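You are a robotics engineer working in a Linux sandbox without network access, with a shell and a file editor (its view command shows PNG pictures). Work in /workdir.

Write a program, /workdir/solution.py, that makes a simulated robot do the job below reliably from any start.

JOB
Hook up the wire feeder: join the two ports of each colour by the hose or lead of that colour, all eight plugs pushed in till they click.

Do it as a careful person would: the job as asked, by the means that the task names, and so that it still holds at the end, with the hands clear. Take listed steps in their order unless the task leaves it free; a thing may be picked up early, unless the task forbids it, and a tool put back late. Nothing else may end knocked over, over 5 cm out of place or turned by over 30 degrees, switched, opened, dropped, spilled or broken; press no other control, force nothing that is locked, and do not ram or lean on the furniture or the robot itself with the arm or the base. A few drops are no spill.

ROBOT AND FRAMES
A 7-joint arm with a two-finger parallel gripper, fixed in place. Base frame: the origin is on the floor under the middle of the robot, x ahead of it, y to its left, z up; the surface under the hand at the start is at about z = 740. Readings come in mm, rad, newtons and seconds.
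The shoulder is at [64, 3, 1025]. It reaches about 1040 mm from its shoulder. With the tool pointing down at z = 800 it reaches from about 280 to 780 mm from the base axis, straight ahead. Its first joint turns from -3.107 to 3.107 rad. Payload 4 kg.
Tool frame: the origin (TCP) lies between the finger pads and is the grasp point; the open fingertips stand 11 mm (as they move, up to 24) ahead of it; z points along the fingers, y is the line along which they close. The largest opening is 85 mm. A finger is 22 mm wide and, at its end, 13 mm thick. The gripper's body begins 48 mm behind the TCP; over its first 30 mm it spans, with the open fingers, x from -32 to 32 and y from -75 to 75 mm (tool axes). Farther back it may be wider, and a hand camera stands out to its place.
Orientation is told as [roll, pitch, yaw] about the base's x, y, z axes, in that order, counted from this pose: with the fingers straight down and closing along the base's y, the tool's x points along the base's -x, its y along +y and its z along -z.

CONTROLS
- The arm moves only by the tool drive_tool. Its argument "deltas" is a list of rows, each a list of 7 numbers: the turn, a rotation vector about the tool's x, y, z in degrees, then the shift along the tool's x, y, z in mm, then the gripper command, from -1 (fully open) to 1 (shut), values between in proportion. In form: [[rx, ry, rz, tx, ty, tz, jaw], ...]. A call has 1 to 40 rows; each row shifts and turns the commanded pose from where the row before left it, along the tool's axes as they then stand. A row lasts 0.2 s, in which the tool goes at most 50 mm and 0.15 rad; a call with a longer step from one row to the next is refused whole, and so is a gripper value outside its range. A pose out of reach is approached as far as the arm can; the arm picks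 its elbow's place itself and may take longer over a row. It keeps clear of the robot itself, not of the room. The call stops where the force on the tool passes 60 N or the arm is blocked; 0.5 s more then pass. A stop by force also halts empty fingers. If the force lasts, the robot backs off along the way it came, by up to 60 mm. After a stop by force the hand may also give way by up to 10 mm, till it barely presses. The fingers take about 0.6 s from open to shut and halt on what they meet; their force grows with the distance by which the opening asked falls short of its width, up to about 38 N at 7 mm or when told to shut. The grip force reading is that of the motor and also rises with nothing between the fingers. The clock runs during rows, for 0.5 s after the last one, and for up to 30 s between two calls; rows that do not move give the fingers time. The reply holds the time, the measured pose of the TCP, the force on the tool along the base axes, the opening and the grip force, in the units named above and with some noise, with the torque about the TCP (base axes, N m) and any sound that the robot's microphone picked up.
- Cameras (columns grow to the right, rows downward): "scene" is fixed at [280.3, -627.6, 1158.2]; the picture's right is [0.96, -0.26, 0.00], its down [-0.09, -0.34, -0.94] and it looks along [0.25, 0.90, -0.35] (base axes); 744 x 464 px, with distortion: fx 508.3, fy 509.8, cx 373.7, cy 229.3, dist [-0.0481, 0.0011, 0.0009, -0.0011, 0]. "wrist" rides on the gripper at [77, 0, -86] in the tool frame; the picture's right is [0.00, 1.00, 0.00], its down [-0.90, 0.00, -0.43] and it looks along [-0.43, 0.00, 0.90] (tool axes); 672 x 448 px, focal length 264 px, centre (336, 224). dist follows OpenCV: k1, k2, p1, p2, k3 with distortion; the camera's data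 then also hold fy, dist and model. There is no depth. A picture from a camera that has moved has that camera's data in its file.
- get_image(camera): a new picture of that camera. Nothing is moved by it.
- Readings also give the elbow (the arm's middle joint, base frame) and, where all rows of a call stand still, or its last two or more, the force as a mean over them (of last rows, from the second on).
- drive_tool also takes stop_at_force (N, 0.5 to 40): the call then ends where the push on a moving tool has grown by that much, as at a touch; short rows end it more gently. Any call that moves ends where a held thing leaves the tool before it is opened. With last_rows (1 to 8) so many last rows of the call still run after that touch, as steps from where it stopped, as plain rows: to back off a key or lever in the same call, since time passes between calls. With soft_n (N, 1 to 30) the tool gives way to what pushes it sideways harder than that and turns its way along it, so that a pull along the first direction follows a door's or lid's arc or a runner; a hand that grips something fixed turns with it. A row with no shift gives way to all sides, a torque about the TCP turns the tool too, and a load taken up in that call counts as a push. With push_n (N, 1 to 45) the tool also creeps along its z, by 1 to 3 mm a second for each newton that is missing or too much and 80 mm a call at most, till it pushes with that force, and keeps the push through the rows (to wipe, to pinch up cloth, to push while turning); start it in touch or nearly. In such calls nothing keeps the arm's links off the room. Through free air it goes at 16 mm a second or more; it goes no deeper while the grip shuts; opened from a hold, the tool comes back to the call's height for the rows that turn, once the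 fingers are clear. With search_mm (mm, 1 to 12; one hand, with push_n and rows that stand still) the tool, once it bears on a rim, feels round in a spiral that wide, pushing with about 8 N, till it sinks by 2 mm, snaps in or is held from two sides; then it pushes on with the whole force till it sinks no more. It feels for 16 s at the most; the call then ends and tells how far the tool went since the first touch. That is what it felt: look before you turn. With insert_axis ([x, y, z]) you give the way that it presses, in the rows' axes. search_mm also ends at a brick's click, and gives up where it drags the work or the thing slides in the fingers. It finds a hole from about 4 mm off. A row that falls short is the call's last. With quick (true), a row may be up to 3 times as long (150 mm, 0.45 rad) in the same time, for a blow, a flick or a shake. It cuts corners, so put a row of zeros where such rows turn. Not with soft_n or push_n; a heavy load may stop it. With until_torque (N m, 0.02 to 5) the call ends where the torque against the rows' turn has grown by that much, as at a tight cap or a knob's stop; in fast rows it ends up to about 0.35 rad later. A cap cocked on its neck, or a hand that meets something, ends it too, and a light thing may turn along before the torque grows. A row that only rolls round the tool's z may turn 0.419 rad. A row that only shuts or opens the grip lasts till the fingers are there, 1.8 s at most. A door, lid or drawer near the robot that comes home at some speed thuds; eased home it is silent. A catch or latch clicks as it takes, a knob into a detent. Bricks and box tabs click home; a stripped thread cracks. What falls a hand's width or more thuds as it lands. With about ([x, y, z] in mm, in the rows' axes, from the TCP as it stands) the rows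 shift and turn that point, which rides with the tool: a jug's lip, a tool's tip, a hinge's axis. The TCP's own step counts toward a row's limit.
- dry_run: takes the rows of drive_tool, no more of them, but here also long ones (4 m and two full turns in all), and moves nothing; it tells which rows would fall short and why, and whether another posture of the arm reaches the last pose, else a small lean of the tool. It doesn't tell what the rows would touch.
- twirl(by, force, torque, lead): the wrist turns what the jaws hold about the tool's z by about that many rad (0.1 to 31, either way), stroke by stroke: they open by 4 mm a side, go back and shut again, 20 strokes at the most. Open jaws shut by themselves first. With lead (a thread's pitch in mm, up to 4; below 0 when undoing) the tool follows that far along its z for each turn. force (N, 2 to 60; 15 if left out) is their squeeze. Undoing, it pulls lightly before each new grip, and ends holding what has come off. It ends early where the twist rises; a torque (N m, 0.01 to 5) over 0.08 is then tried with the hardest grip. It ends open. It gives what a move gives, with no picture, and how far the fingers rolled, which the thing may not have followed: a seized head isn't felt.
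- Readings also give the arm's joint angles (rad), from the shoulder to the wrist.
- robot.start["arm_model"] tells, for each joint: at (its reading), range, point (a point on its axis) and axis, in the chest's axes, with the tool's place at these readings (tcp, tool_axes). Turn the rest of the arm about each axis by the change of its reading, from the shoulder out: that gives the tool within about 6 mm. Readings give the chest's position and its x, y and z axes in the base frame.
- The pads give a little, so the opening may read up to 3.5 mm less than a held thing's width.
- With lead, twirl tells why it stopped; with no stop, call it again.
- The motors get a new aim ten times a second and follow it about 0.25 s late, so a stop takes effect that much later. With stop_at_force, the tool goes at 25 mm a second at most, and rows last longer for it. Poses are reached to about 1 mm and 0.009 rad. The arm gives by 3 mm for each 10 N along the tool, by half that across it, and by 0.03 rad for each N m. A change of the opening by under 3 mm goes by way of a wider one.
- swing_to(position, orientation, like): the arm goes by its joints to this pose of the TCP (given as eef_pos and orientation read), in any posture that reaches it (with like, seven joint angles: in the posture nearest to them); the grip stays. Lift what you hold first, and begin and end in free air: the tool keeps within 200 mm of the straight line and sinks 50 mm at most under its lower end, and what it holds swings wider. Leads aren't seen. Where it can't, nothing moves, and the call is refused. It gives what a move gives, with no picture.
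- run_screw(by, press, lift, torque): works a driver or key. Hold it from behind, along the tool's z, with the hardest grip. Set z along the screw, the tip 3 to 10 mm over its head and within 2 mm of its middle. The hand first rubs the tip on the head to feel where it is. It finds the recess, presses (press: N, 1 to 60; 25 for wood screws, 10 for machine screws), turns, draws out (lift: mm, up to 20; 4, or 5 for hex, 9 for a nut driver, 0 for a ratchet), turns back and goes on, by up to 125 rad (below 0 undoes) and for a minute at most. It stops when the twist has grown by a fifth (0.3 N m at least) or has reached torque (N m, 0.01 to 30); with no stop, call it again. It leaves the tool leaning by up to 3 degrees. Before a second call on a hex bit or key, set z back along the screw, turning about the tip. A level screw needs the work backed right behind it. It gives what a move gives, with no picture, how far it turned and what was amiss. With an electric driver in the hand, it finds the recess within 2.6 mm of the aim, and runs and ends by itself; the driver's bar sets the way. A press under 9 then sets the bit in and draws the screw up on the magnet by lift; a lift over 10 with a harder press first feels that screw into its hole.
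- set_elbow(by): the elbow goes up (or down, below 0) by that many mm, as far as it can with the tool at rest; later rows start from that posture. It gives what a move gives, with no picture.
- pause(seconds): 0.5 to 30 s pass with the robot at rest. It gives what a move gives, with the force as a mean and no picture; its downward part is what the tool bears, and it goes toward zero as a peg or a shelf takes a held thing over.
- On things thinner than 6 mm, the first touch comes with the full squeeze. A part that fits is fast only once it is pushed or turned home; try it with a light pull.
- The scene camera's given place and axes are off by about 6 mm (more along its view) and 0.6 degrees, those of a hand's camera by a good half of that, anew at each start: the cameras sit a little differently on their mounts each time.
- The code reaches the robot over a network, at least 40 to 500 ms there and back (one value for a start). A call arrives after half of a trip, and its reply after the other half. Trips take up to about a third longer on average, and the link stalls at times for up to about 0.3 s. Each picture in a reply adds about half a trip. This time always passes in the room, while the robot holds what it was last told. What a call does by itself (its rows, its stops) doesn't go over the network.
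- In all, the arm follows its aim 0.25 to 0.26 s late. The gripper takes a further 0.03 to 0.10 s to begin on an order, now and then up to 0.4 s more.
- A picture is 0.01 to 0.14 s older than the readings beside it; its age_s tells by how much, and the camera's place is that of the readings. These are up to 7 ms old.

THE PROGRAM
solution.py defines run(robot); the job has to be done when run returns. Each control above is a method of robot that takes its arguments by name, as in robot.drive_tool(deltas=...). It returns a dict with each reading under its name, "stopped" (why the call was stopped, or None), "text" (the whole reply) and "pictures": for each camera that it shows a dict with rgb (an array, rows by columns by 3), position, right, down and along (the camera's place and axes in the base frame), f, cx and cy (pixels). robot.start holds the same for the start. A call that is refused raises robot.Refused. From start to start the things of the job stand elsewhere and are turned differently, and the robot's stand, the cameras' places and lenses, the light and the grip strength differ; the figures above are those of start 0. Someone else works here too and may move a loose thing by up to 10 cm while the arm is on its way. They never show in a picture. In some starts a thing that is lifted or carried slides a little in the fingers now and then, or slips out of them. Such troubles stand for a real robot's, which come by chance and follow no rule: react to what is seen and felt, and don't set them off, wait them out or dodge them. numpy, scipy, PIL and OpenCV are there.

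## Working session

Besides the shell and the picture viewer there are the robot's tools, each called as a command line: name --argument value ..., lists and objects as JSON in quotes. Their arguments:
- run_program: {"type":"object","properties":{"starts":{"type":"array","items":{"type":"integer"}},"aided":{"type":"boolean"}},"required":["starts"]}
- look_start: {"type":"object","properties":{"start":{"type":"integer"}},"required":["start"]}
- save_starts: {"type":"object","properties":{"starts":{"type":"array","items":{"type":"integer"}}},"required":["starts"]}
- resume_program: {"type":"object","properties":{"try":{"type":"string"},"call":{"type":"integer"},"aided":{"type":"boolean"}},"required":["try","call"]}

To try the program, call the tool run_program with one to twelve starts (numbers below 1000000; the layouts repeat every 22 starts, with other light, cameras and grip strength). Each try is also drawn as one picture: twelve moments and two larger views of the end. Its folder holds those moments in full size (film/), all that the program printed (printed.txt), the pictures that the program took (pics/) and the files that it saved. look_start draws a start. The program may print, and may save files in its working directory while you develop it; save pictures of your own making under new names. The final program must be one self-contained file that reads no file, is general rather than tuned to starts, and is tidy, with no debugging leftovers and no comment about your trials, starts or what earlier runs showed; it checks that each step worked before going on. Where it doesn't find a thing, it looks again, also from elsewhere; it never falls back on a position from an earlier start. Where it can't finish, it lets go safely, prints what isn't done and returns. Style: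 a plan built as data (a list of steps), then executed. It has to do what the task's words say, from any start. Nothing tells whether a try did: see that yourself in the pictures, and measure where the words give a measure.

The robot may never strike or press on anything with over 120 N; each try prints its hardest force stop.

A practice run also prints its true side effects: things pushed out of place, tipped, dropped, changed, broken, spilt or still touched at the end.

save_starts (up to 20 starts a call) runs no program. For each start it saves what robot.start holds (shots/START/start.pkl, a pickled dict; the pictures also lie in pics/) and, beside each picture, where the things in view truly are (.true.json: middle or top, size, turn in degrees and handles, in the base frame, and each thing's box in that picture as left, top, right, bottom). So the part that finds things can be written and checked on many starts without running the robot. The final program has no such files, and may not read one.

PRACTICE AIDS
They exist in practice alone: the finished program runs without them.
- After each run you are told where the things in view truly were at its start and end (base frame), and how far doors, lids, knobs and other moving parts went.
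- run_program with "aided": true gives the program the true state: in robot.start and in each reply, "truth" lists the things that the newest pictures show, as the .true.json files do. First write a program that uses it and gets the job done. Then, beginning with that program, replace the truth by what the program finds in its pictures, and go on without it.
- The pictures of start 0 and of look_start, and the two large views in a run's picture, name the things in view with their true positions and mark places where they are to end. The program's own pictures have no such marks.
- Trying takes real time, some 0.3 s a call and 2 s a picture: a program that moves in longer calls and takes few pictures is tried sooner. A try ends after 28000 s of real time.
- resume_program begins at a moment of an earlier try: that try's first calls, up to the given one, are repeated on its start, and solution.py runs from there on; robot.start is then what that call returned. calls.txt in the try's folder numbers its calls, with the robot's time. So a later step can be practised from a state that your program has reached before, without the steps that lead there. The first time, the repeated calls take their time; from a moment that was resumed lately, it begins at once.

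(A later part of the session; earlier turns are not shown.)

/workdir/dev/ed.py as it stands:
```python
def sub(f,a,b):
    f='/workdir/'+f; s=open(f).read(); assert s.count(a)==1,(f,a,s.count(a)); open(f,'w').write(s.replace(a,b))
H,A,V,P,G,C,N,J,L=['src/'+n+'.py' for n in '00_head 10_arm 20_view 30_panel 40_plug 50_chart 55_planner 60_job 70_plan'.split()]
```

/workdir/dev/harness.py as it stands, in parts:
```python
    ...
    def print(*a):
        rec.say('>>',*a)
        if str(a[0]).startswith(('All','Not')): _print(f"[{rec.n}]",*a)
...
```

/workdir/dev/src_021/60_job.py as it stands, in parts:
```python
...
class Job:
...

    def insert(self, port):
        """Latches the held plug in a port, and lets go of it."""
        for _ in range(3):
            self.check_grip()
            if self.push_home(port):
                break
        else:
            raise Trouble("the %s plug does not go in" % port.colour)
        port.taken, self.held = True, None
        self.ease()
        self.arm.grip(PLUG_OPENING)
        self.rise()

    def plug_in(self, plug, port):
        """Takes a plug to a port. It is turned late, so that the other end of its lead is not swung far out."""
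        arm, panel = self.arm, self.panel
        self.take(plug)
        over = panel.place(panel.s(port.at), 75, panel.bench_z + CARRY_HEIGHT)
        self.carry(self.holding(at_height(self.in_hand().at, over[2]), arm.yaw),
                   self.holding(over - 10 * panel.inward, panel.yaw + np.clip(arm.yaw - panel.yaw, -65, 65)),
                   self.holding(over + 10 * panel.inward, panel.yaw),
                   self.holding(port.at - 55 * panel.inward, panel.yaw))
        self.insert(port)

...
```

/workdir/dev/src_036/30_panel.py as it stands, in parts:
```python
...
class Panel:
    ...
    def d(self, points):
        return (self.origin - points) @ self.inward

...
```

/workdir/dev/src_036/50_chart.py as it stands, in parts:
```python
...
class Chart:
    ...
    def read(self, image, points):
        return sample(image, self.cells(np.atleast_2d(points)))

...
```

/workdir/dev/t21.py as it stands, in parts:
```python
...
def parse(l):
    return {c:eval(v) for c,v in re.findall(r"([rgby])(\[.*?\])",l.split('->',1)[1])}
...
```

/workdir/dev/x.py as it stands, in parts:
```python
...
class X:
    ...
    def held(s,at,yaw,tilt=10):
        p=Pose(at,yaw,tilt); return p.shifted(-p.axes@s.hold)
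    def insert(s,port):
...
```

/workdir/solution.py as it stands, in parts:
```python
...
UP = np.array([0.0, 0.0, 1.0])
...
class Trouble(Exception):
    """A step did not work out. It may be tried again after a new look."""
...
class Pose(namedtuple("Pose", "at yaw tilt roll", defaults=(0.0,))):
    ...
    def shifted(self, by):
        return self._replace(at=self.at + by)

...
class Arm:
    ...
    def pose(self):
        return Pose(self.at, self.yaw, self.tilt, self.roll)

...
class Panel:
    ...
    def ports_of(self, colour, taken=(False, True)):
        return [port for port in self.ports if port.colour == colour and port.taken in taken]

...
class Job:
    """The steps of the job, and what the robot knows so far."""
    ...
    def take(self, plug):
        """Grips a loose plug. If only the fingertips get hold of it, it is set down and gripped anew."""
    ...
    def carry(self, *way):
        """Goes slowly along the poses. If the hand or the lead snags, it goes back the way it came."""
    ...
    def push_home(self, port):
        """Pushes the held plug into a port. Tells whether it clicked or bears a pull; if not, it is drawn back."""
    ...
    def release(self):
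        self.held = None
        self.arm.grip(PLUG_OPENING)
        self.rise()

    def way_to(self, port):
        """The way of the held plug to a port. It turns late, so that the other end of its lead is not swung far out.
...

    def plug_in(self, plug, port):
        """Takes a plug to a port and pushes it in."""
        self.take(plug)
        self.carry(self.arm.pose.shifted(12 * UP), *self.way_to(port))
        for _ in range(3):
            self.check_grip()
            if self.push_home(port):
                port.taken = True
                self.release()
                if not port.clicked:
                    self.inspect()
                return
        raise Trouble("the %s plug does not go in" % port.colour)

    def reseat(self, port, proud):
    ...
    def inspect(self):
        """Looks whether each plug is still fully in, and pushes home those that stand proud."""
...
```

```bash
cd /workdir && sed -n 228,272p runs/036_start327/log.txt | cut -c1-260; cat dev/pics.py; python3 dev/pics.py runs/036_start327 166 168 179 186 && ls runs/036_start327/pics | grep -e 179 -e 168 -e 166; ls runs/036_start327/film
```

```text
   163 329.3 drive 7  p[679.2, -18.4, 966.1] o[0.0, 8.0, 44.9] F[-0.3, -0.3, 0.3] w84.9 q6=-1.684 q7=0.641 
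   164 picture 44 wrist
[164 329s] chart_from -> g[(75, 168, 78), (-236, 199, -90)] y[(-431, 80, -84), (-58, 91, 90)]
[164 329s] plug_in ('green', (75, 168, 750.1), '->', (-86, 0, 781.1))
   165 334.3 drive 14  p[302.2, 209.7, 862.1] o[-0.2, -11.7, 123.0] F[0.0, 0.9, 0.0] w26.4 q6=-0.695 q7=0.995 
   166 picture 45 wrist
[166 334s] fit 1 (77, 167, 746.5) 0.2 1.0 err None
   167 336.1 drive 4  p[363.2, 245.5, 820.6] o[0.2, -22.0, 126.4] F[0.4, -0.7, 0.0] w26.4 q6=-0.745 q7=1.173 
   168 picture 46 wrist
[168 336s] fit 2 (75, 169, 749.4) -1.8 1.0 err None
[168 336s] measure -> ((75, 169, 750.1), 0, 'tilt', 12.0, 'w', 26.0, 'roll', 0.0, 'perch', False)
   169 337.7 drive 3  p[358.7, 247.2, 798.5] o[0.1, -11.8, 126.0] F[-1.2, -1.1, 0.0] w26.4 q6=-0.67 q7=0.974 
   170 338.8 drive 2  p[358.7, 247.2, 798.5] o[0.1, -11.8, 126.0] F[0.2, -1.0, -0.7] w26.4 q6=-0.67 q7=0.974 
   171 339.8 drive 2  p[359.0, 248.7, 798.5] o[-0.3, -12.1, 126.1] F[-1.0, 0.5, 0.8] w26.4 q6=-0.661 q7=0.976 
   172 340.8 drive 2  p[360.0, 247.3, 799.6] o[-0.3, -12.1, 126.1] F[0.6, -1.2, -0.3] w26.4 q6=-0.665 q7=0.979 
   173 342.8 drive 6 stop_at_force=4 p[358.3, 247.7, 775.0] o[0.1, -12.0, 125.7] F[0.2, -0.4, 0.8] w26.4 q6=-0.607 q7=0.937 
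   174 345.2 drive 11 stop_at_force=2.5 p[358.5, 247.8, 765.5] o[0.1, -12.0, 125.7] F[-0.8, 0.5, -0.9] w26.4 q6=-0.576 q7=0.939 stopped in row 9: the force on the tool changed by as much as was asked; the commanded pose now lies on the row's line, as far along
[174 345s] come_down -> -1.3
   175 346.2 drive 1  p[358.5, 247.9, 766.0] o[0.0, -12.0, 125.7] F[-0.9, -0.4, 1.3] w18.4 q6=-0.578 q7=0.939 
[175 346s] hold -> (array([ 0.4,  0. , 16.2]), np.float64(-12.0))
   176 354.8 drive 40 stop_at_force=8.0 p[455.0, 219.7, 855.4] o[0.2, -12.2, 117.2] F[0.1, -0.2, -0.4] w18.4 q6=-0.929 q7=1.122 
   177 363.5 drive 40 stop_at_force=8.0 p[545.7, 209.9, 856.3] o[-0.2, -12.1, 45.1] F[-0.7, 0.7, -0.7] w18.4 q6=-0.682 q7=0.042 
   178 366.9 drive 14 stop_at_force=8.0 p[552.7, 217.1, 796.0] o[-0.2, -12.0, 44.7] F[-0.3, -0.2, -0.4] w18.4 q6=-0.555 q7=-0.028 
   179 picture 47 wrist
[179 367s] fit 1 (-87, 60, 778.3) 1.0 0.19 err None
[179 367s] fit 1 (-87, 60, 778.3) 1.0 0.19 err None
[179 367s] fit 1 (-87, 63, 778.1) 0.0 0.26 err None
[179 367s] fit 1 (-87, 62, 778.1) -0.2 0.23 err None
[179 367s] fit 1 (-86, 56, 779.2) -34.0 0.16 err None
[179 367s] fit 1 (-86, 58, 785.5) 17.2 0.12 err None
[179 367s] fit 1 (-86, 58, 785.5) 18.3 0.12 err None
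[179 367s] >> connect: the green plug does not sit well in the fingers
   180 370.2 drive 8 stop_at_force=8.0 p[530.1, 194.5, 795.7] o[-0.2, -12.0, 44.7] F[-0.2, 0.3, 0.3] w18.4 q6=-0.497 q7=-0.033 
   181 371.9 drive 10 stop_at_force=3 p[530.4, 194.6, 782.9] o[-0.2, -12.0, 44.7] F[0.8, -1.3, -0.2] w18.4 q6=-0.466 q7=-0.051 stopped in row 6: the force on the tool changed by as much as was asked; the commanded pose now lies on the row's line, as far along 
   182 373.0 drive 1  p[530.3, 194.7, 782.9] o[-0.2, -12.0, 44.7] F[0.1, -0.3, 0.2] w27.9 q6=-0.466 q7=-0.051 
   183 376.2 drive 13 stop_at_force=8.0 p[529.7, 194.3, 841.1] o[-0.2, -12.0, 44.7] F[1.0, -0.5, -1.1] w27.9 q6=-0.616 q7=0.0 heard: thud, thud, thud | 
   184 377.4 drive 3  p[522.0, 188.2, 875.2] o[-0.2, -12.0, 44.7] F[0.3, 0.4, 0.4] w27.9 q6=-0.691 q7=0.035 
   185 379.8 drive 9  p[676.9, -20.3, 964.5] o[0.0, 8.0, 44.8] F[0.7, 0.4, -0.1] w85.2 q6=-1.689 q7=0.597 
   186 picture 48 wrist
   187 382.1 drive 7  p[541.4, 116.2, 965.8] o[-0.1, 7.9, 44.9] F[-1.1, 0.3, 0.3] w85.2 q6=-1.428 q7=0.211 
   188 picture 49 wrist
   189 384.2 drive 6  p[410.1, 251.3, 966.7] o[0.0, 8.2, 45.0] F[0.5, -0.7, -0.1] w85.2 q6=-1.344 q7=-0.162 
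   190 picture 50 wrist
   191 386.4 drive 7  p[275.4, 387.1, 964.3] o[0.0, 8.2, 44.9] F[0.9, -0.7, -0.6] w85.2 q6=-1.339 q7=-0.555 
   192 picture 51 wrist
# usage: pics.py run_dir i j k ... -> v/m.png
import sys,pickle,cv2,numpy as np
from PIL import Image
L=pickle.load(open(sys.argv[1]+'/log.pkl','rb'))
ims=[]
for i in map(int,sys.argv[2:]):
    im=np.ascontiguousarray(cv2.imdecode(L['pics'][i]['pic']['jpg'],1)); cv2.putText(im,f"{i} call {L['pics'][i]['n']}",(5,15),0,.5,(255,0,255)); ims.append(im)
while len(ims)%2: ims.append(0*ims[0])
Image.fromarray(np.vstack([np.hstack(ims[i:i+2]) for i in range(0,len(ims),2)])).save('v/m.png')
00_0s.png
01_35s.png
02_84s.png
03_109s.png
04_166s.png
05_213s.png
06_299s.png
07_376s.png
08_525s.png
09_656s.png
10_854s.png
11_934s.png
```

```bash
cd /workdir && python3 dev/pics.py runs/036_start327 45 46 47 49
```

```text
(no output)
```

View /workdir/v/m.png

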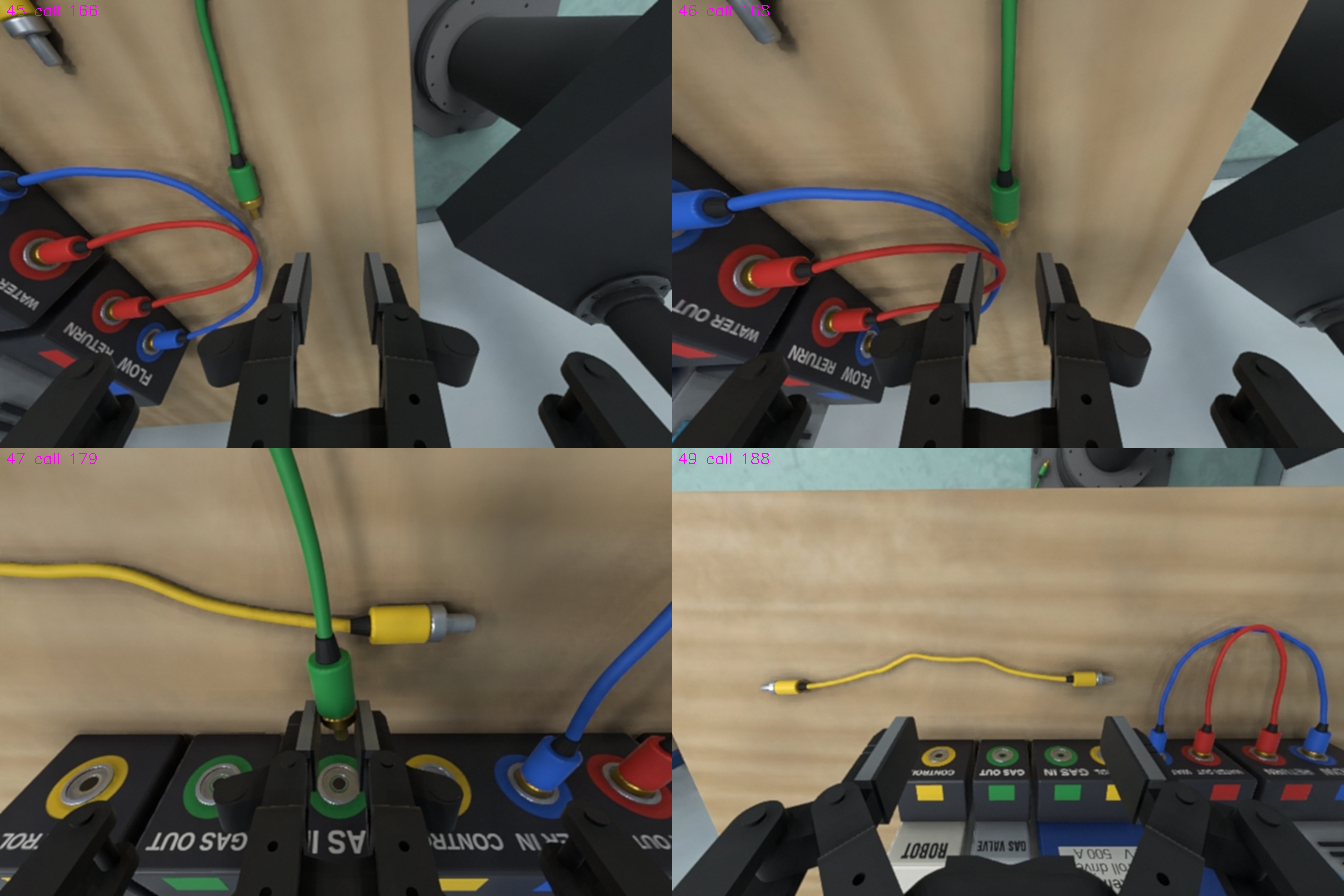

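```bash
cd /workdir && grep -h 'check_grip ->' runs/0[2-3][0-9]_start*/log.txt | head -3; python3 - <<'E'
import glob,re,numpy as np
xs=[]
for f in sorted(glob.glob('runs/0[2-3][0-9]_start*/log.txt')):
    t=open(f).read()
    for m in re.finditer(r'check_grip -> \(array\(\[\s*([-\d.]+),\s*([-\d.]+),\s*([-\d.]+)\s*\]\), np.float64\(([-\d.]+)',t):
        xs.append((f.split('/')[1],float(m[1]),float(m[3]),float(m[4])))
x=np.array([v[1] for v in xs]); print(len(x), np.histogram(x,[-30,-15,-10,-6,-3,3,6,10,15,30]))
print([v for v in xs if abs(v[1])>6])
E
grep -c -e 'sit well' runs/0[1-3][0-9]_start*/log.txt | grep -v ':0'; echo; grep -c -e 'slipped' runs/0[1-3][0-9]_start*/log.txt | grep -v ':0'; echo; grep -c -e 'does not go in' -e askew runs/0[1-3][0-9]_start*/log.txt | grep -v ':0'; cat dev/drops.py; cat dev/harness.py
```

```text
[100 174s] check_grip -> (array([-1.6,  0. , 19.2]), np.float64(-11.5))
[224 363s] check_grip -> (array([-1.6,  0. , 19. ]), np.float64(-12.2))
[276 457s] check_grip -> (array([ 1.9,  0. , 18. ]), np.float64(-10.8))
14 (array([ 0,  0,  0,  0, 14,  0,  0,  0,  0]), array([-30, -15, -10,  -6,  -3,   3,   6,  10,  15,  30]))
[]
runs/022_start11/log.txt:1
runs/022_start13/log.txt:1
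runs/022_start21/log.txt:1
runs/025_start93/log.txt:1
runs/029_start167/log.txt:1
runs/029_start169/log.txt:1
runs/036_start327/log.txt:1

runs/024_start67/log.txt:2
runs/024_start68/log.txt:1
runs/024_start71/log.txt:2
runs/024_start72/log.txt:3
runs/024_start73/log.txt:3
runs/024_start74/log.txt:1
runs/024_start77/log.txt:2
runs/024_start81/log.txt:3
runs/024_start82/log.txt:3
runs/024_start83/log.txt:3
runs/024_start85/log.txt:3
runs/024_start86/log.txt:1
runs/026_start107/log.txt:1
runs/026_start121/log.txt:1

runs/021_start6/log.txt:1
runs/022_start11/log.txt:1
runs/022_start13/log.txt:2
runs/022_start18/log.txt:1


# development: drop the carried plug now and then
def RESUME(job):
    import random
    rec=job.robot; rnd=random.Random(int(rec.start['pictures']['wrist']['rgb'].astype(int).sum())); state={'n':0}
    real=Rec.__getattr__(rec,'drive_tool')
    def drive_tool(**k):
        rows=k['deltas']
        if job.held is not None and k.get('stop_at_force')==SNAG and len(rows)>12 and state['n']<3 and rnd.random()<0.17:
            state['n']+=1; n=rnd.randint(5,len(rows)-1)
            r=real(**{**k,'deltas':rows[:n]})
            if r['stopped']: return r
            real(deltas=[[0,0,0,0,0,0,0.3]]*2)
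            real(deltas=[[0,0,0,0,0,-14,0.3]])
            r=dict(real(deltas=[[0,0,0,0,0,0,1.0]]))
            rec.say('>> DROP',_sd(job,np.array(r['eef_pos'])),r['opening'])
            r['stopped']='the held thing left the tool'
            return r
        return real(**k)
    rec.drive_tool=drive_tool


# development harness
_run, _print = run, print
def _sd(job, at): 
    P=job.panel; return (round(float(P.s(at))),round(float(P.d(at))),round(float(at[2]),1))
def _truth(T):
    return [Plug(t['name'].split()[0],np.array(t['centre'],float),t['yaw']+90,t['tilt']-90).changed(np.array([-5.5,0,0,0,0])) for t in T or [] if 'plug' in t['name']]
def _err(p,T):
    T=[t for t in _truth(T) if t.colour==p.colour]
    if not T: return None
    t=min(T,key=lambda t:distance(t.at,p.at)); return np.r_[(p.at-t.at)@t.axes,wrap(p.yaw-t.yaw),p.pitch-t.pitch]
def run(robot):
    global print, fit_plug, stands_proud
    np.set_printoptions(precision=1,suppress=True,linewidth=200)
    rec=Rec(robot); jobs=[]; fits=[]
    def print(*a):
        rec.say('>>',*a)
        if str(a[0]).startswith(('All','Not')): _print(f"[{rec.n}]",*a)
    init=Job.__init__
    def __init__(s,r):
        init(s,r); jobs.append(s)
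        if 'RESUME' in globals(): RESUME(s)
    Job.__init__=__init__
    def wrapm(name,before=None,after=None):
        f=getattr(Job,name)
        def g(s,*a):
            if before: rec.say(name,before(s,*a))
            r=f(s,*a)
            if after: 
                t=after(s,r,*a)
                if t: rec.say(name,'->',t)
            return r
        g.__name__=name; setattr(Job,name,g)
    _resc=Planner.rescue
    def rescue(s,c):
        m=_resc(s,c)
        if m: rec.say('>> RESCUE',c,m.action,round(m.cost),_sd(jobs[0],s.chart.brink(c)))
        return m
    Planner.rescue=rescue
    def sv(s,r,*a):
        r=s.planner.chart
        rec.chartlog=getattr(rec,'chartlog',[])+[(len(rec.pics),[p.taken for p in s.panel.ports],len(s.views))]
        return ' '.join(c[0]+str([_sd(s,p.at)[:2]+(round(wrap(p.yaw-s.panel.yaw)),) for p in r.plugs[c]]) for c in COLOURS if r.plugs[c] or s.panel.ports_of(c,[False]))
    wrapm('chart_from',after=sv)
    wrapm('plug_in',lambda s,p,port:(p.colour,_sd(s,p.at),'->',_sd(s,port.at)))
    wrapm('measure',after=lambda s,r,p:(_sd(s,r[0].at),round(r[0].pitch),'tilt',r[1].pose.tilt,'w',r[1].width,'roll',r[1].pose.roll,'perch',s.planner.plug_grip(r[0])[1]))
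    wrapm('hold',after=lambda s,r,p:(s.held.at,round(s.held.pitch,1)))
    wrapm('check_grip',after=lambda s,r:(s.held.at,round(s.held.pitch,1)))
    wrapm('push_home',after=lambda s,r,p:(r,_sd(s,s.in_hand().at)))
    wrapm('press',after=lambda s,r:(r,round(s.short(),1)))
    wrapm('reseat',lambda s,p,x:(p.colour,round(x,1)))
    wrapm('regrip',lambda s,p:(_sd(s,p.at)))
    wrapm('come_down',after=lambda s,r,p:f'{r:.1f}')
    wrapm('shift',lambda s,c,spot,g,t:(c,_sd(s,g.pose.at),round(g.pose.yaw-s.panel.yaw),g.width,'->',_sd(s,t.at),round(t.yaw-s.panel.yaw)))
    wrapm('rake',lambda s,at,p:(_sd(s,at),_sd(s,p.pose.at)))
    _sp=stands_proud
    def stands_proud(v,P,p):
        r=_sp(v,P,p); rec.say('proud',p.colour,round(r,1)); return r
    _fit=fit_plug
    def fit_plug(views,guess,spread,start=None):
        r=_fit(views,guess,spread,start); rec.say('fit',len(views),_sd(jobs[0],r[0].at),round(r[0].pitch,1),round(r[1],2),'err',_err(r[0],rec.truth))
        fits.append((len(rec.pics),len(views),tuple(guess),spread,start)); return r
    try: _run(rec)
    except Exception as e:
        import traceback; rec.say(traceback.format_exc().replace('~','').replace('^','')); _print('EXC',repr(e))
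    finally:
        j=jobs[0]; P=j.panel
        rec.save(mount=j.mount,yaw=P and P.yaw,ports=P and [(p.colour,p.at) for p in P.ports],fits=fits,charts=getattr(rec,'chartlog',[]))
```

```bash
cd /workdir && cat src/40_plug.py src/50_chart.py; cat dev/ov.sh
```

```text
# --------------------------------------------------------------------------------- the plugs

class Plug(namedtuple("Plug", "colour at yaw pitch")):
    """A plug. Its nose points along the yaw, and upward by the pitch."""

    @property
    def axes(self):
        return Rotation.from_euler("yz", [-self.pitch, self.yaw], degrees=True).as_matrix()

    def changed(self, by):
        """Shifted along its own axes by the first three values; the last two add to yaw and pitch."""
        return Plug(self.colour, self.at + self.axes @ by[:3], self.yaw + by[3], self.pitch + by[4])


def plug_outline(view, plug):
    """The points of a plug, in its own axes, where a view sees its colour end; and their normals in the picture."""
    eye = (view.at - plug.at) @ plug.axes
    facing = np.degrees(np.arctan2(eye[2], eye[1]))
    grazing = np.degrees(np.arccos(min(BARREL_RADIUS / np.hypot(*eye[1:]), 1.0)))
    forward, parts = np.array([1.0, 0.0, 0.0]), []

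    def spoke(turn):
        return np.roll(heading(facing + turn), 1)

    def arc(x, radius, turns, out, flare=0.0):
        parts.extend((x * forward + radius * spoke(turn), spoke(turn + 90), out * forward + flare * spoke(turn))
                     for turn in turns)

    for turn in (-grazing, grazing):
        parts.extend((x * forward + BARREL_RADIUS * spoke(turn), forward, spoke(turn)) for x in np.linspace(-10, 10, 9))
    arc(BARREL_HALF, BARREL_RADIUS, np.linspace(-50, 50, 9), 1.0)
    arc(-BOOT_END, 3.2, np.linspace(-35, 35, 4), 1.0)
    if eye[0] < -BARREL_HALF - 10:
        arc(-BARREL_HALF, 5.2, np.linspace(-50, 50, 6), -1.0)
        arc(-BARREL_HALF + 0.7, BARREL_RADIUS - 0.3, (-130, -118, -106, 106, 118, 130), -1.0, 1.0)
    else:
        arc(-BARREL_HALF + 0.7, BARREL_RADIUS - 0.3, np.linspace(-50, 50, 9), -1.0)
    points, tangents, outs = (np.array(column) for column in zip(*parts))
    pixels, ahead, outside = (view.project(plug.at + (points + step) @ plug.axes.T) for step in (0, tangents, outs))
    normals = (ahead - pixels)[:, ::-1] * [1, -1] / np.maximum(distance(ahead, pixels), 1e-6)[:, None]
    return points, normals * np.sign(np.sum(normals * (outside - pixels), 1))[:, None]


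def fit_plug(views, guess, spread, start=None):
    """Fits a plug to its outline in the views. The spread tells how far it may be off the guess.

    Gives the plug and the share of the outline that the pictures bear out.
    """
    change = np.zeros(5) if start is None else np.array(start, float)
    for reach, kind in ((7.0, View.chroma), (4.0, View.chroma), (2.5, View.contrast), (2.0, View.contrast)):
        plug, seen, count = guess.changed(change), [], 0
        for view in views:
            points, normals = plug_outline(view, plug)
            pixels = view.project(plug.at + points @ plug.axes.T)
            edges, falls = find_edges(kind(view, plug.colour), pixels, normals, reach)
            good = falls > 6.0
            seen.append((view, points[good], normals[good], edges[good]))
            count += len(points)

        def misfit(values):
            moved = guess.changed(values)
            axes = moved.axes
            gaps = [np.sum(normals * (edges - view.project(moved.at + points @ axes.T)), 1)
                    for view, points, normals, edges in seen]
            return np.concatenate([0.7 * values / spread, *gaps])

        fit = least_squares(misfit, change, loss="soft_l1", f_scale=0.6, max_nfev=12)
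        change = fit.x
    return guess.changed(change), float(np.sum(np.abs(fit.fun[5:]) < 1.2) / count)


def points_true(view, plug):
    """Tells whether the black boot of a plug is behind its barrel and the bright nose before it."""
    marks = [plug.at + grid(way * np.array([17, 19, 21]), (-1, 1), (3,)) @ plug.axes.T for way in (-1, 1)]
    boot, nose = (sample(view.value, view.project(points)).mean() for points in marks)
    return boot < 0.7 * nose


def seated_plug(panel, port, proud=0.0):
    return Plug(port.colour, port.at - (SEATED_D + proud) * panel.inward, panel.yaw, 0.0)


def has_plug(views, panel, port):
    """Tells whether a barrel of a port's colour stands out of it. What is known holds, unless all views deny it."""
    plug = seated_plug(panel, port)
    marks = plug.at + grid((-9, -6, -3), (-4, 0, 4), (BARREL_RADIUS - 1,)) @ plug.axes.T
    sights = [sample(view.masks[port.colour], view.project(marks)).mean() > 0.25
              for view in views if view.clear(view.project(marks)).all()]
    return (any(sights) or not sights) if port.taken else (all(sights) and len(sights) > 1)


def stands_proud(views, panel, port):
    """How far the plug in a port stands out of its seat."""
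    plug, spread = seated_plug(panel, port), np.array([10.0, 0.7, 0.7, 2.0, 2.0])
    view = min(views, key=lambda view: (not view.clear(view.project(plug.at)), distance(view.at, plug.at)))
    fits = [fit_plug([view], plug, spread, [x, 0, 0, 0, 0]) for x in (0, -6, -12)]
    return panel.d(max(fits, key=lambda fit: fit[1])[0].at) - SEATED_D


# --------------------------------------------------------------------------------- the bench

CELL = 1.5
CHART_CORNER = np.array([-720.0, -130.0])
CHART_SIZE = np.array([1440.0, 530.0])
BRINK = 3.0

# What a plug looks like from above: groups of points in its own axes, and what its colour and black on them count.
PLUG_PATTERN = ((grid(np.linspace(-11, 11, 7), (-6.5, -3, 0, 3, 6.5)), 1.0, 0.0),
                (grid(np.linspace(-11, 11, 7), (-12.5, 12.5)), -0.7, 0.0),
                (grid((19, 22, 25), (-6.5, 0, 6.5)), -0.5, 0.0),
                (grid((16, 18, 20), (-1.5, 1.5)), 0.0, -0.4),
                (grid((-16, -18, -20), (-1.5, 1.5)), 0.0, 0.4),
                (grid((-20, -23, -26), (-8, 8)), -0.4, 0.0),
                (grid((-29, -32, -35, -38), (-1, 1)), 0.4, 0.0))

Spot = namedtuple("Spot", "at yaw")


class Chart:
    """What lies on the bench, as seen from straight above. Each cell is taken from its steepest view."""

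    def __init__(self, panel, views):
        self.panel, self.z = panel, panel.bench_z + BARREL_RADIUS
        s, d = np.meshgrid(*(np.arange(low, low + size, CELL) for low, size in zip(CHART_CORNER, CHART_SIZE)))
        self.points = panel.place(s, d, self.z)
        layers = {name: np.zeros(s.shape, bool) for name in (*COLOURS, "wood", "black")}
        steepest = np.full(s.shape, 0.55)
        for view in views:
            pixels = view.project(self.points)
            steep = (view.at[2] - self.z) / distance(self.points, view.at)
            at_face = s + (panel.s(view.at) - s) * np.clip(-d / np.maximum(panel.d(view.at) - d, 1.0), 0, 1)
            hidden = (d < 4) & (np.maximum(s, at_face) > panel.ends[0]) & (np.minimum(s, at_face) < panel.ends[1])
            better = (steep > steepest) & view.clear(pixels) & ~hidden
            steepest[better] = steep[better]
            for name, mask in {**view.masks, "wood": view.wood, "black": view.black}.items():
                layers[name][better] = sample(mask, pixels[better]) > 0.5
        self.inland, self.black = self.find_bench(layers["wood"]), layers["black"]
        # Closing fills the streaks that highlights leave in a colour.
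        self.layers = {colour: self.without_specks(ndimage.binary_closing(layers[colour], np.ones((3, 3)))
                                                   & (self.inland > 0)) for colour in COLOURS}
        self.plugs = {colour: self.find_plugs(colour) for colour in COLOURS if colour != "yellow"}
        for plug in sum(self.plugs.values(), []):
            # A brass nose looks yellow.
            self.layers["yellow"] &= ~self.stroke(plug, BARREL_HALF + 6, NOSE_END - 4, BARREL_RADIUS + 3)
        self.plugs["yellow"] = self.find_plugs("yellow")
        self.loops, self.room = self.find_loops(), {}

    def cells(self, points):
        return (np.stack([self.panel.s(points), self.panel.d(points)], -1) - CHART_CORNER) / CELL

    def read(self, image, points):
        return sample(image, self.cells(np.atleast_2d(points)))

    def stroke(self, plug, start, end, radius):
        """The cells near a stretch of a plug's axis."""
        ends = self.cells(plug.at + np.outer([start, end], heading(plug.yaw))).round().astype(int).tolist()
        return cv2.line(np.zeros(self.inland.shape, np.uint8), *map(tuple, ends), 1, int(2 * radius / CELL)) > 0

    @staticmethod
    def thickness(mask):
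        """For each cell of a mask, how far it is from the nearest one outside."""
        return CELL * cv2.distanceTransform(mask.astype(np.uint8), cv2.DIST_L2, cv2.DIST_MASK_PRECISE)

    @staticmethod
    def without_specks(mask):
        labels, _ = ndimage.label(mask)
        return mask & (np.bincount(labels.ravel())[labels] * CELL ** 2 > 40)

    def find_bench(self, wood):
        """For each cell, how far it is inside the bench's edge."""
        labels, count = ndimage.label(self.without_specks(ndimage.binary_opening(wood, iterations=2)))
        bench = np.zeros(wood.shape, np.uint8)
        if count:
            joined, _ = ndimage.label(self.thickness(labels == 0) < 14)
            cells = np.argwhere((joined == np.bincount(joined[labels > 0]).argmax()) & (labels > 0))
            cv2.fillConvexPoly(bench, cv2.convexHull(cells[:, ::-1].astype(np.int32)), 1)
        return self.thickness(bench)

    def find_plugs(self, colour):
        """The loose plugs of a colour, the clearest first."""
        mask = self.layers[colour]
        coloured, black = (cv2.GaussianBlur(layer.astype(np.float32), (0, 0), 0.8) for layer in (mask, self.black))
        labels, count = ndimage.label(self.thickness(mask) > 6.6)
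        trials = grid(np.arange(-6, 6.1, 1.5), (-1.5, 0, 1.5), np.radians(np.arange(0, 360, 6)))
        found = []
        for label in range(1, count + 1):
            middle = np.argwhere(labels == label).mean(0)[::-1]
            turns = np.exp(1j * trials[:, 2:])
            centres = complex(*middle) + (trials[:, :1] + 1j * trials[:, 1:2]) * turns / CELL
            scores = np.zeros(len(trials))
            for points, in_colour, in_black in PLUG_PATTERN:
                cells = centres + turns * (points @ [1, 1j]) / CELL
                image = in_colour * coloured + in_black * black
                scores += sample(image, np.stack([cells.real, cells.imag], -1)).mean(1)
            best = scores.argmax()
            s, d = CHART_CORNER + CELL * np.array([centres[best, 0].real, centres[best, 0].imag])
            plug = Plug(colour, self.panel.place(s, d, self.z), self.panel.yaw + 90 + np.degrees(trials[best, 2]), 0.0)
            seated = any(abs(s - self.panel.s(port.at)) < 30 and d < 40 for port in self.panel.ports_of(colour, [True]))
            if scores[best] > 0.85 and not seated:
                found.append((scores[best], plug))
        found.sort(key=lambda entry: -entry[0])
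        return [plug for _, plug in found[:len(self.panel.ports_of(colour, [False]))]]

    def find_loops(self):
        """The cells within the loops of the leads that are in both their ports."""
        loops = np.zeros(self.inland.shape, np.uint8)
        for colour, mask in self.layers.items():
            if mask.any() and not self.panel.ports_of(colour, [False]):
                labels, _ = ndimage.label(mask)
                cells = np.argwhere(mask & (np.bincount(labels.ravel())[labels] * CELL ** 2 > 150))
                if len(cells):
                    cv2.fillConvexPoly(loops, cv2.convexHull(cells[:, ::-1].astype(np.int32)), 1)
        return loops

    def brink(self, colour):
        """The place where a lead has come to the bench's edge, or None."""
        cells = self.layers[colour] & (self.inland < BRINK)
        return self.points[cells].mean(0) if cells.any() else None

    def spots(self, colour):
        """Places along the hose of a colour, away from its plugs, with the way it runs there."""
        mask = self.layers[colour]
        thickness = self.thickness(mask)
        hose = self.points[mask]
        spots = []
        for point in self.points[mask & (thickness == ndimage.maximum_filter(thickness, 3))]:
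            if (any(distance(point, spot.at) < 10 for spot in spots)
                    or any(distance(point, plug.at) < BOOT_END + 12 for plug in self.plugs[colour])):
                continue
            near = hose[distance(hose, point) < 15]
            _, spreads, axes = np.linalg.svd(near - near.mean(0), full_matrices=False)
            if len(near) > 28 and spreads[0] > 2.2 * spreads[1]:
                spots.append(Spot(at_height(near.mean(0), self.panel.bench_z + HOSE_RADIUS), yaw_of(axes[0])))
        return spots

    def whole_lead(self, colour):
        """The cells of a lead, with its pieces joined where something hides it."""
        labels, count = ndimage.label(self.layers[colour])
        pieces = [np.argwhere(labels == label)[:, ::-1] for label in range(1, count + 1)]
        lead, joined = self.layers[colour].astype(np.uint8), pieces[:1]
        del pieces[:1]
        while pieces:
            tree = KDTree(np.vstack(joined))
            links = [tree.query(piece) for piece in pieces]
            index = int(np.argmin([lengths.min() for lengths, _ in links]))
            (lengths, others), piece = links[index], pieces.pop(index)
            if CELL * lengths.min() < 130:
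                ends = (piece[lengths.argmin()], tree.data[others[lengths.argmin()]])
                cv2.line(lead, *(tuple(map(int, end)) for end in ends), 1, int(2 * HOSE_RADIUS / CELL))
            joined.append(piece)
        return lead > 0

    def crossed(self, colour, start, end):
        """The colours of the other leads that lie on a straight way."""
        way = np.linspace(start, end, int(distance(start, end) / CELL) + 2)
        return {other for other in COLOURS if other != colour and self.read(self.whole_lead(other), way).max() > 0.5}

    def lying_on(self, colour):
        """The colours of the other leads that hide a part of a lead."""
        hidden = self.whole_lead(colour) & ~self.layers[colour]
        return {other for other in COLOURS if np.sum(hidden & self.layers[other]) > 4}

    def gaps(self, colour, points):
        """How far these points stay from the leads of the other colours, and from their plugs alone."""
        if colour not in self.room:
            others = [other for other in COLOURS if other != colour]
            plugs = np.zeros(self.inland.shape, bool)
            for plug in (plug for other in others for plug in self.plugs[other]):
                plugs |= self.stroke(plug, -BOOT_END, NOSE_END - 3, 4.0) | self.stroke(plug, 0, BARREL_HALF, 8.5)
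            leads = np.any([plugs, *(self.whole_lead(other) for other in others)], 0)
            self.room[colour] = (self.thickness(~leads), self.thickness(~plugs))
        return [float(self.read(room, points).min()) for room in self.room[colour]]
#!/bin/bash
for d in runs/$1_start*; do f=$d/log.txt; echo "${d#runs/} in=$(grep -c '] plug_in' $f) shift=$(grep -c '] shift' $f) rake=$(grep -c '] rake' $f) snap=$(grep -c 'snap' $f) regrip=$(grep -c '] regrip' $f) reseat=$(grep -c '] reseat' $f) thud=$(grep -c thud $f) proud=$(grep '] proud' $f | tail -8 | awk '{printf "%s ",$5}')"; grep '>>' $f | grep -v 'All eight' | cut -c1-110 | sed 's/^/      /' | head -${2:-8}; done
```

```bash
cd /workdir && python3 - <<'E'
import glob,re,numpy as np
xs=[]
for f in sorted(glob.glob('runs/0[2-3][0-9]_start*/log.txt')):
    if int(f[5:8])<25: continue
    t=open(f).read()
    for m in re.finditer(r'check_grip -> \(array\(\[\s*([-\d.]+)\s*,\s*([-\d.]+)\s*,\s*([-\d.]+)\s*\]\), np.float64\(([-\d.]+)',t):
        xs.append((f.split('/')[1],float(m[1]),float(m[3]),float(m[4])))
x=np.array([v[1] for v in xs]); print(len(x), np.histogram(x,[-30,-15,-10,-6,-3,3,6,10,15,30]))
print([v for v in xs if abs(v[1])>5])
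E
for r in 025_start93 029_start167 029_start169; do echo == $r; grep -n -B12 -A14 'sit well' runs/$r/log.txt | cut -c1-170 | grep -v picture; done
```

```text
737 (array([  0,   0,   5,  19, 691,   7,  13,   2,   0]), array([-30, -15, -10,  -6,  -3,   3,   6,  10,  15,  30]))
[('025_start95', 8.5, 18.6, -11.5), ('025_start97', 9.8, 15.5, -11.8), ('026_start115', 6.5, 18.2, -8.5), ('026_start94', 7.6, 16.7, -11.8), ('026_start98', -5.3, 20.4, -11.5), ('026_start98', -5.5, 18.6, -11.6), ('027_start106', 6.6, 18.1, -12.1), ('027_start106', 8.3, 16.3, -11.6), ('027_start108', -6.3, 20.0, -11.9), ('027_start165', -5.2, 20.9, -10.8), ('027_start92', 8.5, 17.1, -12.4), ('028_start166', 6.3, 19.2, -9.5), ('028_start169', 10.2, 17.0, -28.7), ('028_start177', -7.0, 20.6, -12.3), ('029_start171', -5.3, 20.6, -8.1), ('029_start172', 6.9, 17.6, -12.1), ('029_start174', -9.1, 21.7, -11.7), ('029_start186', -9.0, 21.1, -11.4), ('030_start205', 6.9, 17.1, -9.0), ('030_start207', 8.2, 16.5, -21.2), ('035_start253', 10.8, 15.9, -11.8), ('035_start256', -5.5, 20.6, -11.5), ('035_start260', 7.4, 17.2, -11.9), ('036_start271', -7.7, 20.5, -11.8), ('036_start274', 5.3, 16.3, -12.7), ('036_start276', 8.7, 16.1, -11.8)]
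== 025_start93
91-   66 126.5 drive 5  p[464.8, -110.5, 765.9] o[-0.1, -11.7, -99.2] F[1.0, -0.3, -0.4] w17.4 q6=-0.672 q7=-2.321 
92-[66 126s] hold -> (array([-0.9,  0. , 17.9]), np.float64(-11.7))
93-   67 135.1 drive 40 stop_at_force=8.0 p[538.0, 2.6, 821.8] o[-0.1, -11.7, -74.7] F[0.2, -0.6, -0.7] w17.4 q6=-0.897 q7=-2.054 
94-   68 143.5 drive 39 stop_at_force=8.0 p[593.0, 39.4, 796.9] o[0.0, -12.1, -0.1] F[1.0, 0.1, -0.5] w17.4 q6=-0.784 q7=-0.953 
96-[69 144s] fit 1 (-159, 50, 779.9) 6.2 0.23 err None
97-[69 144s] fit 1 (-159, 55, 777.8) 2.0 0.33 err None
98-[69 144s] fit 1 (-159, 67, 777.9) -14.6 0.67 err None
99-[69 144s] fit 1 (-159, 54, 778.7) 10.6 0.16 err None
100-[69 144s] fit 1 (-159, 51, 779.6) 15.0 0.19 err None
101-[69 144s] fit 1 (-159, 51, 780.0) 22.0 0.19 err None
102-[69 144s] fit 1 (-159, 51, 779.7) 17.8 0.19 err None
103:[69 144s] >> connect: the green plug does not sit well in the fingers
104-   70 146.8 drive 8 stop_at_force=8.0 p[561.7, 39.2, 796.0] o[0.0, -12.1, -0.2] F[0.4, 0.1, -0.5] w17.4 q6=-0.726 q7=-1.026 
105-   71 149.4 drive 11 stop_at_force=3 p[560.5, 39.6, 766.0] o[0.0, -12.0, -0.1] F[0.2, -1.0, 0.3] w17.4 q6=-0.663 q7=-1.094 stopped in row 10: the force on the tool ch
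106-   72 150.3 drive 1  p[560.9, 39.2, 765.9] o[0.0, -12.0, -0.1] F[0.4, -0.1, -0.3] w27.5 q6=-0.663 q7=-1.093 
107-   73 154.1 drive 16 stop_at_force=8.0 p[561.3, 39.6, 839.5] o[0.0, -12.1, -0.2] F[1.1, -0.4, 0.6] w27.5 q6=-0.805 q7=-0.927 
108-   74 155.3 drive 3  p[552.1, 40.1, 874.8] o[0.0, -12.1, -0.1] F[-0.1, 0.3, 1.4] w27.5 q6=-0.862 q7=-0.871 
109-   75 157.2 drive 7  p[514.3, -142.2, 964.0] o[0.2, 7.8, 0.1] F[-0.7, -0.1, -0.4] w85.1 q6=-1.531 q7=-0.251 
111-   77 159.4 drive 7  p[516.3, 48.5, 963.1] o[0.0, 7.8, 0.1] F[-0.2, 0.1, 0.1] w85.1 q6=-1.47 q7=-0.62 
113-   79 161.7 drive 7  p[516.5, 239.6, 962.8] o[-0.2, 8.1, -0.1] F[0.3, -0.4, 0.3] w85.1 q6=-1.531 q7=-0.908 
115-   81 163.8 drive 6  p[516.4, 428.1, 962.4] o[-0.2, 8.0, -0.1] F[-0.3, 0.1, -0.1] w85.1 q6=-1.756 q7=-0.979 
117-[82 164s] chart_from -> r[(39, 80, -90), (352, 56, 84)] g[(-286, 130, -72)] b[(318, 175, 78), (-48, 248, -102)] y[(-346, 240, -114), (11, 140, 72)]
== 029_start167
180-   127 257.5 drive 5  p[545.7, -122.3, 766.0] o[0.0, -12.1, -69.5] F[-1.0, -0.7, 2.9] w18.2 q6=-0.813 q7=-1.932 
181-[127 258s] hold -> (array([-1. ,  0. , 18.1]), np.float64(-12.1))
182-   128 266.2 drive 40 stop_at_force=8.0 p[560.6, 9.6, 821.5] o[0.1, -12.0, -66.3] F[-0.5, -0.6, -1.0] w18.2 q6=-0.99 q7=-2.021 
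183-   129 274.0 drive 36 stop_at_force=8.0 p[592.3, 39.3, 797.0] o[-0.1, -12.2, -0.2] F[0.3, 0.1, -0.6] w18.2 q6=-0.88 q7=-1.021 
185-[130 274s] fit 1 (-159, 65, 778.8) -27.6 0.49 err None
186-[130 274s] fit 1 (-159, 67, 779.2) -30.2 0.63 err None
187-[130 274s] fit 1 (-159, 66, 776.9) -3.0 0.44 err None
188-[130 274s] fit 1 (-159, 55, 776.6) -1.7 0.42 err None
189-[130 274s] fit 1 (-159, 54, 778.8) 6.1 0.09 err None
190-[130 274s] fit 1 (-159, 50, 779.6) 14.9 0.16 err None
191-[130 274s] fit 1 (-159, 50, 779.8) 22.3 0.16 err None
192:[130 274s] >> connect: the green plug does not sit well in the fingers
193-   131 277.2 drive 8 stop_at_force=8.0 p[561.7, 39.4, 797.1] o[-0.2, -12.2, -0.2] F[0.3, 1.0, -0.7] w18.2 q6=-0.829 q7=-1.096 
194-   132 280.0 drive 11 stop_at_force=3 p[561.7, 39.5, 766.2] o[-0.1, -12.2, -0.2] F[-0.4, 0.2, 0.4] w18.2 q6=-0.773 q7=-1.159 stopped in row 10: the force on the tool 
195-   133 281.1 drive 1  p[561.6, 39.5, 766.1] o[-0.1, -12.1, -0.2] F[0.0, -0.1, -0.1] w27.6 q6=-0.773 q7=-1.159 
196-   134 284.9 drive 16 stop_at_force=8.0 p[561.2, 38.9, 839.5] o[-0.1, -12.2, -0.2] F[0.7, 0.2, 0.4] w27.6 q6=-0.888 q7=-0.998 
197-   135 286.2 drive 3  p[551.7, 39.7, 873.0] o[-0.1, -12.2, -0.1] F[0.3, -0.2, -0.6] w27.6 q6=-0.949 q7=-0.962 
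198-   136 288.3 drive 7  p[514.7, -142.0, 964.3] o[0.1, 7.9, 0.2] F[0.0, 0.4, -0.3] w85.2 q6=-1.578 q7=-0.304 
200-   138 290.5 drive 6  p[515.6, 48.0, 963.1] o[0.0, 7.9, 0.2] F[0.5, -0.1, -0.4] w85.2 q6=-1.515 q7=-0.681 
202-   140 292.8 drive 6  p[516.6, 238.5, 962.0] o[-0.1, 8.1, 0.1] F[0.0, 0.3, -0.2] w85.2 q6=-1.559 q7=-0.948 
204-   142 295.1 drive 6  p[517.2, 428.0, 964.6] o[-0.1, 8.0, 0.1] F[0.1, 0.0, 0.1] w85.2 q6=-1.777 q7=-0.99 
206-[143 295s] chart_from -> g[(-270, 167, -90)] b[(460, 150, 90), (86, 155, -90)] y[(-83, 201, 108), (-440, 91, -72)]
== 029_start169
43-   37 78.1 drive 1  p[592.3, 508.4, 765.9] o[-0.2, -11.9, 93.8] F[-0.1, -1.1, 1.4] w17.9 q6=-1.319 q7=0.614 
44-[37 78s] hold -> (array([-0.6,  0. , 17.9]), np.float64(-11.9))
45-   38 86.8 drive 40 stop_at_force=8.0 p[565.9, 380.6, 821.2] o[0.2, -12.1, 68.4] F[0.2, -0.1, -0.2] w17.9 q6=-1.138 q7=-0.052 
46-   39 94.2 drive 33 stop_at_force=8.0 p[592.2, 364.9, 796.8] o[0.2, -11.8, -0.2] F[1.0, 0.3, -0.5] w17.9 q6=-1.094 q7=-1.274 
48-[40 94s] fit 1 (166, 58, 777.4) -4.8 0.3 err None
49-[40 94s] fit 1 (166, 63, 779.4) 13.8 0.33 err None
50-[40 94s] fit 1 (166, 59, 777.7) -3.9 0.3 err None
51-[40 94s] fit 1 (166, 59, 778.4) -5.2 0.3 err None
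52-[40 94s] fit 1 (166, 55, 781.1) -34.0 0.23 err None
53-[40 94s] fit 1 (166, 48, 780.2) 8.3 0.07 err None
54-[40 94s] fit 1 (166, 48, 780.3) 7.5 0.09 err None
55:[40 94s] >> connect: the red plug does not sit well in the fingers
56-   41 97.6 drive 7 stop_at_force=8.0 p[562.4, 364.0, 795.3] o[0.2, -11.8, -0.2] F[-0.8, -0.3, -0.8] w17.9 q6=-1.066 q7=-1.368 
57-   42 100.3 drive 10 stop_at_force=3 p[563.0, 364.1, 765.9] o[0.2, -11.8, -0.2] F[0.4, -0.4, 0.2] w17.9 q6=-1.018 q7=-1.396 stopped in row 10: the force on the tool ch
58-   43 101.4 drive 1  p[563.0, 364.1, 765.9] o[0.2, -11.8, -0.2] F[0.6, -0.5, -0.3] w28.1 q6=-1.018 q7=-1.396 
59-   44 105.3 drive 16 stop_at_force=8.0 p[563.2, 364.1, 839.1] o[0.2, -11.8, -0.2] F[0.1, -0.1, 0.8] w27.6 q6=-1.134 q7=-1.312 
60-   45 106.7 drive 3  p[551.1, 363.3, 875.0] o[0.2, -11.9, -0.2] F[0.1, -0.7, -0.4] w27.6 q6=-1.182 q7=-1.302 
61-   46 108.5 drive 5  p[517.4, 431.5, 962.0] o[-0.3, 8.1, 0.1] F[-0.6, 0.3, 0.7] w85.2 q6=-1.789 q7=-0.99 
63-   48 111.1 drive 7  p[515.7, 237.8, 966.2] o[0.0, 7.9, 0.1] F[-0.6, 0.4, 0.4] w85.2 q6=-1.574 q7=-0.962 
65-   50 113.5 drive 6  p[515.9, 47.7, 963.3] o[0.0, 7.9, 0.1] F[-0.3, 0.8, 0.4] w85.2 q6=-1.524 q7=-0.691 
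67-   52 115.8 drive 6  p[516.1, -142.3, 962.0] o[0.0, 8.0, 0.1] F[0.2, 0.5, 0.7] w85.2 q6=-1.593 q7=-0.323 
69-[53 116s] chart_from -> r[(205, 109, 54), (-55, 82, -30)] g[(-105, 72, 96), (-418, 72, -96)] b[(337, 177, 90), (-38, 181, -90)] y[(-357, 140, -96), (16, 115, 90)]
```

```bash
cd /workdir && python3 - <<'E'
exec(open('dev/ed.py').read())
sub(J,'''    def plug_in(self, plug, port):
        """Takes a plug to a port and pushes it in."""
        self.take(plug)
        self.carry(self.arm.pose.shifted(12 * UP), *self.way_to(port))
        for _ in range(3):
            self.check_grip()
            if self.push_home(port):
                port.taken = True
                self.release()
                if not port.clicked:
                    self.inspect()
                return
        raise Trouble("the %s plug does not go in" % port.colour)
''','''    def insert(self, port):
        for _ in range(3):
            self.check_grip()
            if self.push_home(port):
                port.taken = True
                return
        raise Trouble("the %s plug does not go in" % port.colour)

    def plug_in(self, plug, port):
        """Takes a plug to a port and pushes it in; or else back again, for its lead may hang over the bench's edge."""
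        self.take(plug)
        way = [self.arm.pose.shifted(12 * UP), *self.way_to(port)]
        self.carry(*way)
        try:
            self.insert(port)
        except Trouble:
            if self.arm.holds:
                self.carry(*way[::-1])
            raise
        self.release()
        if not port.clicked:
            self.inspect()
''')
E
cat > dev/giveup.py <<'E'


# development: give up each lead's first plug once, at its port
def RESUME(job):
    seen=set(); real=Job.check_grip
    def check_grip(self):
        real(self)
        c=self.held.colour
        if c not in seen and not self.panel.ports_of(c,[True]):
            seen.add(c); raise Trouble("INJECTED give-up "+c)
    Job.check_grip=check_grip
E
cat build.sh; ./build.sh dev/giveup.py && python3 -c "import ast;ast.parse(open('solution.py').read())" && awk 'length>120' src/*.py
```

```text
#!/bin/bash
cd /workdir
if [ "$1" = final ]; then cat src/*.py > solution.py; else cat src/*.py dev/rec.py dev/harness.py $1 > solution.py; fi
python3 -c "import ast;ast.parse(open('solution.py').read())"; date
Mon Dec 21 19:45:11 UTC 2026
```

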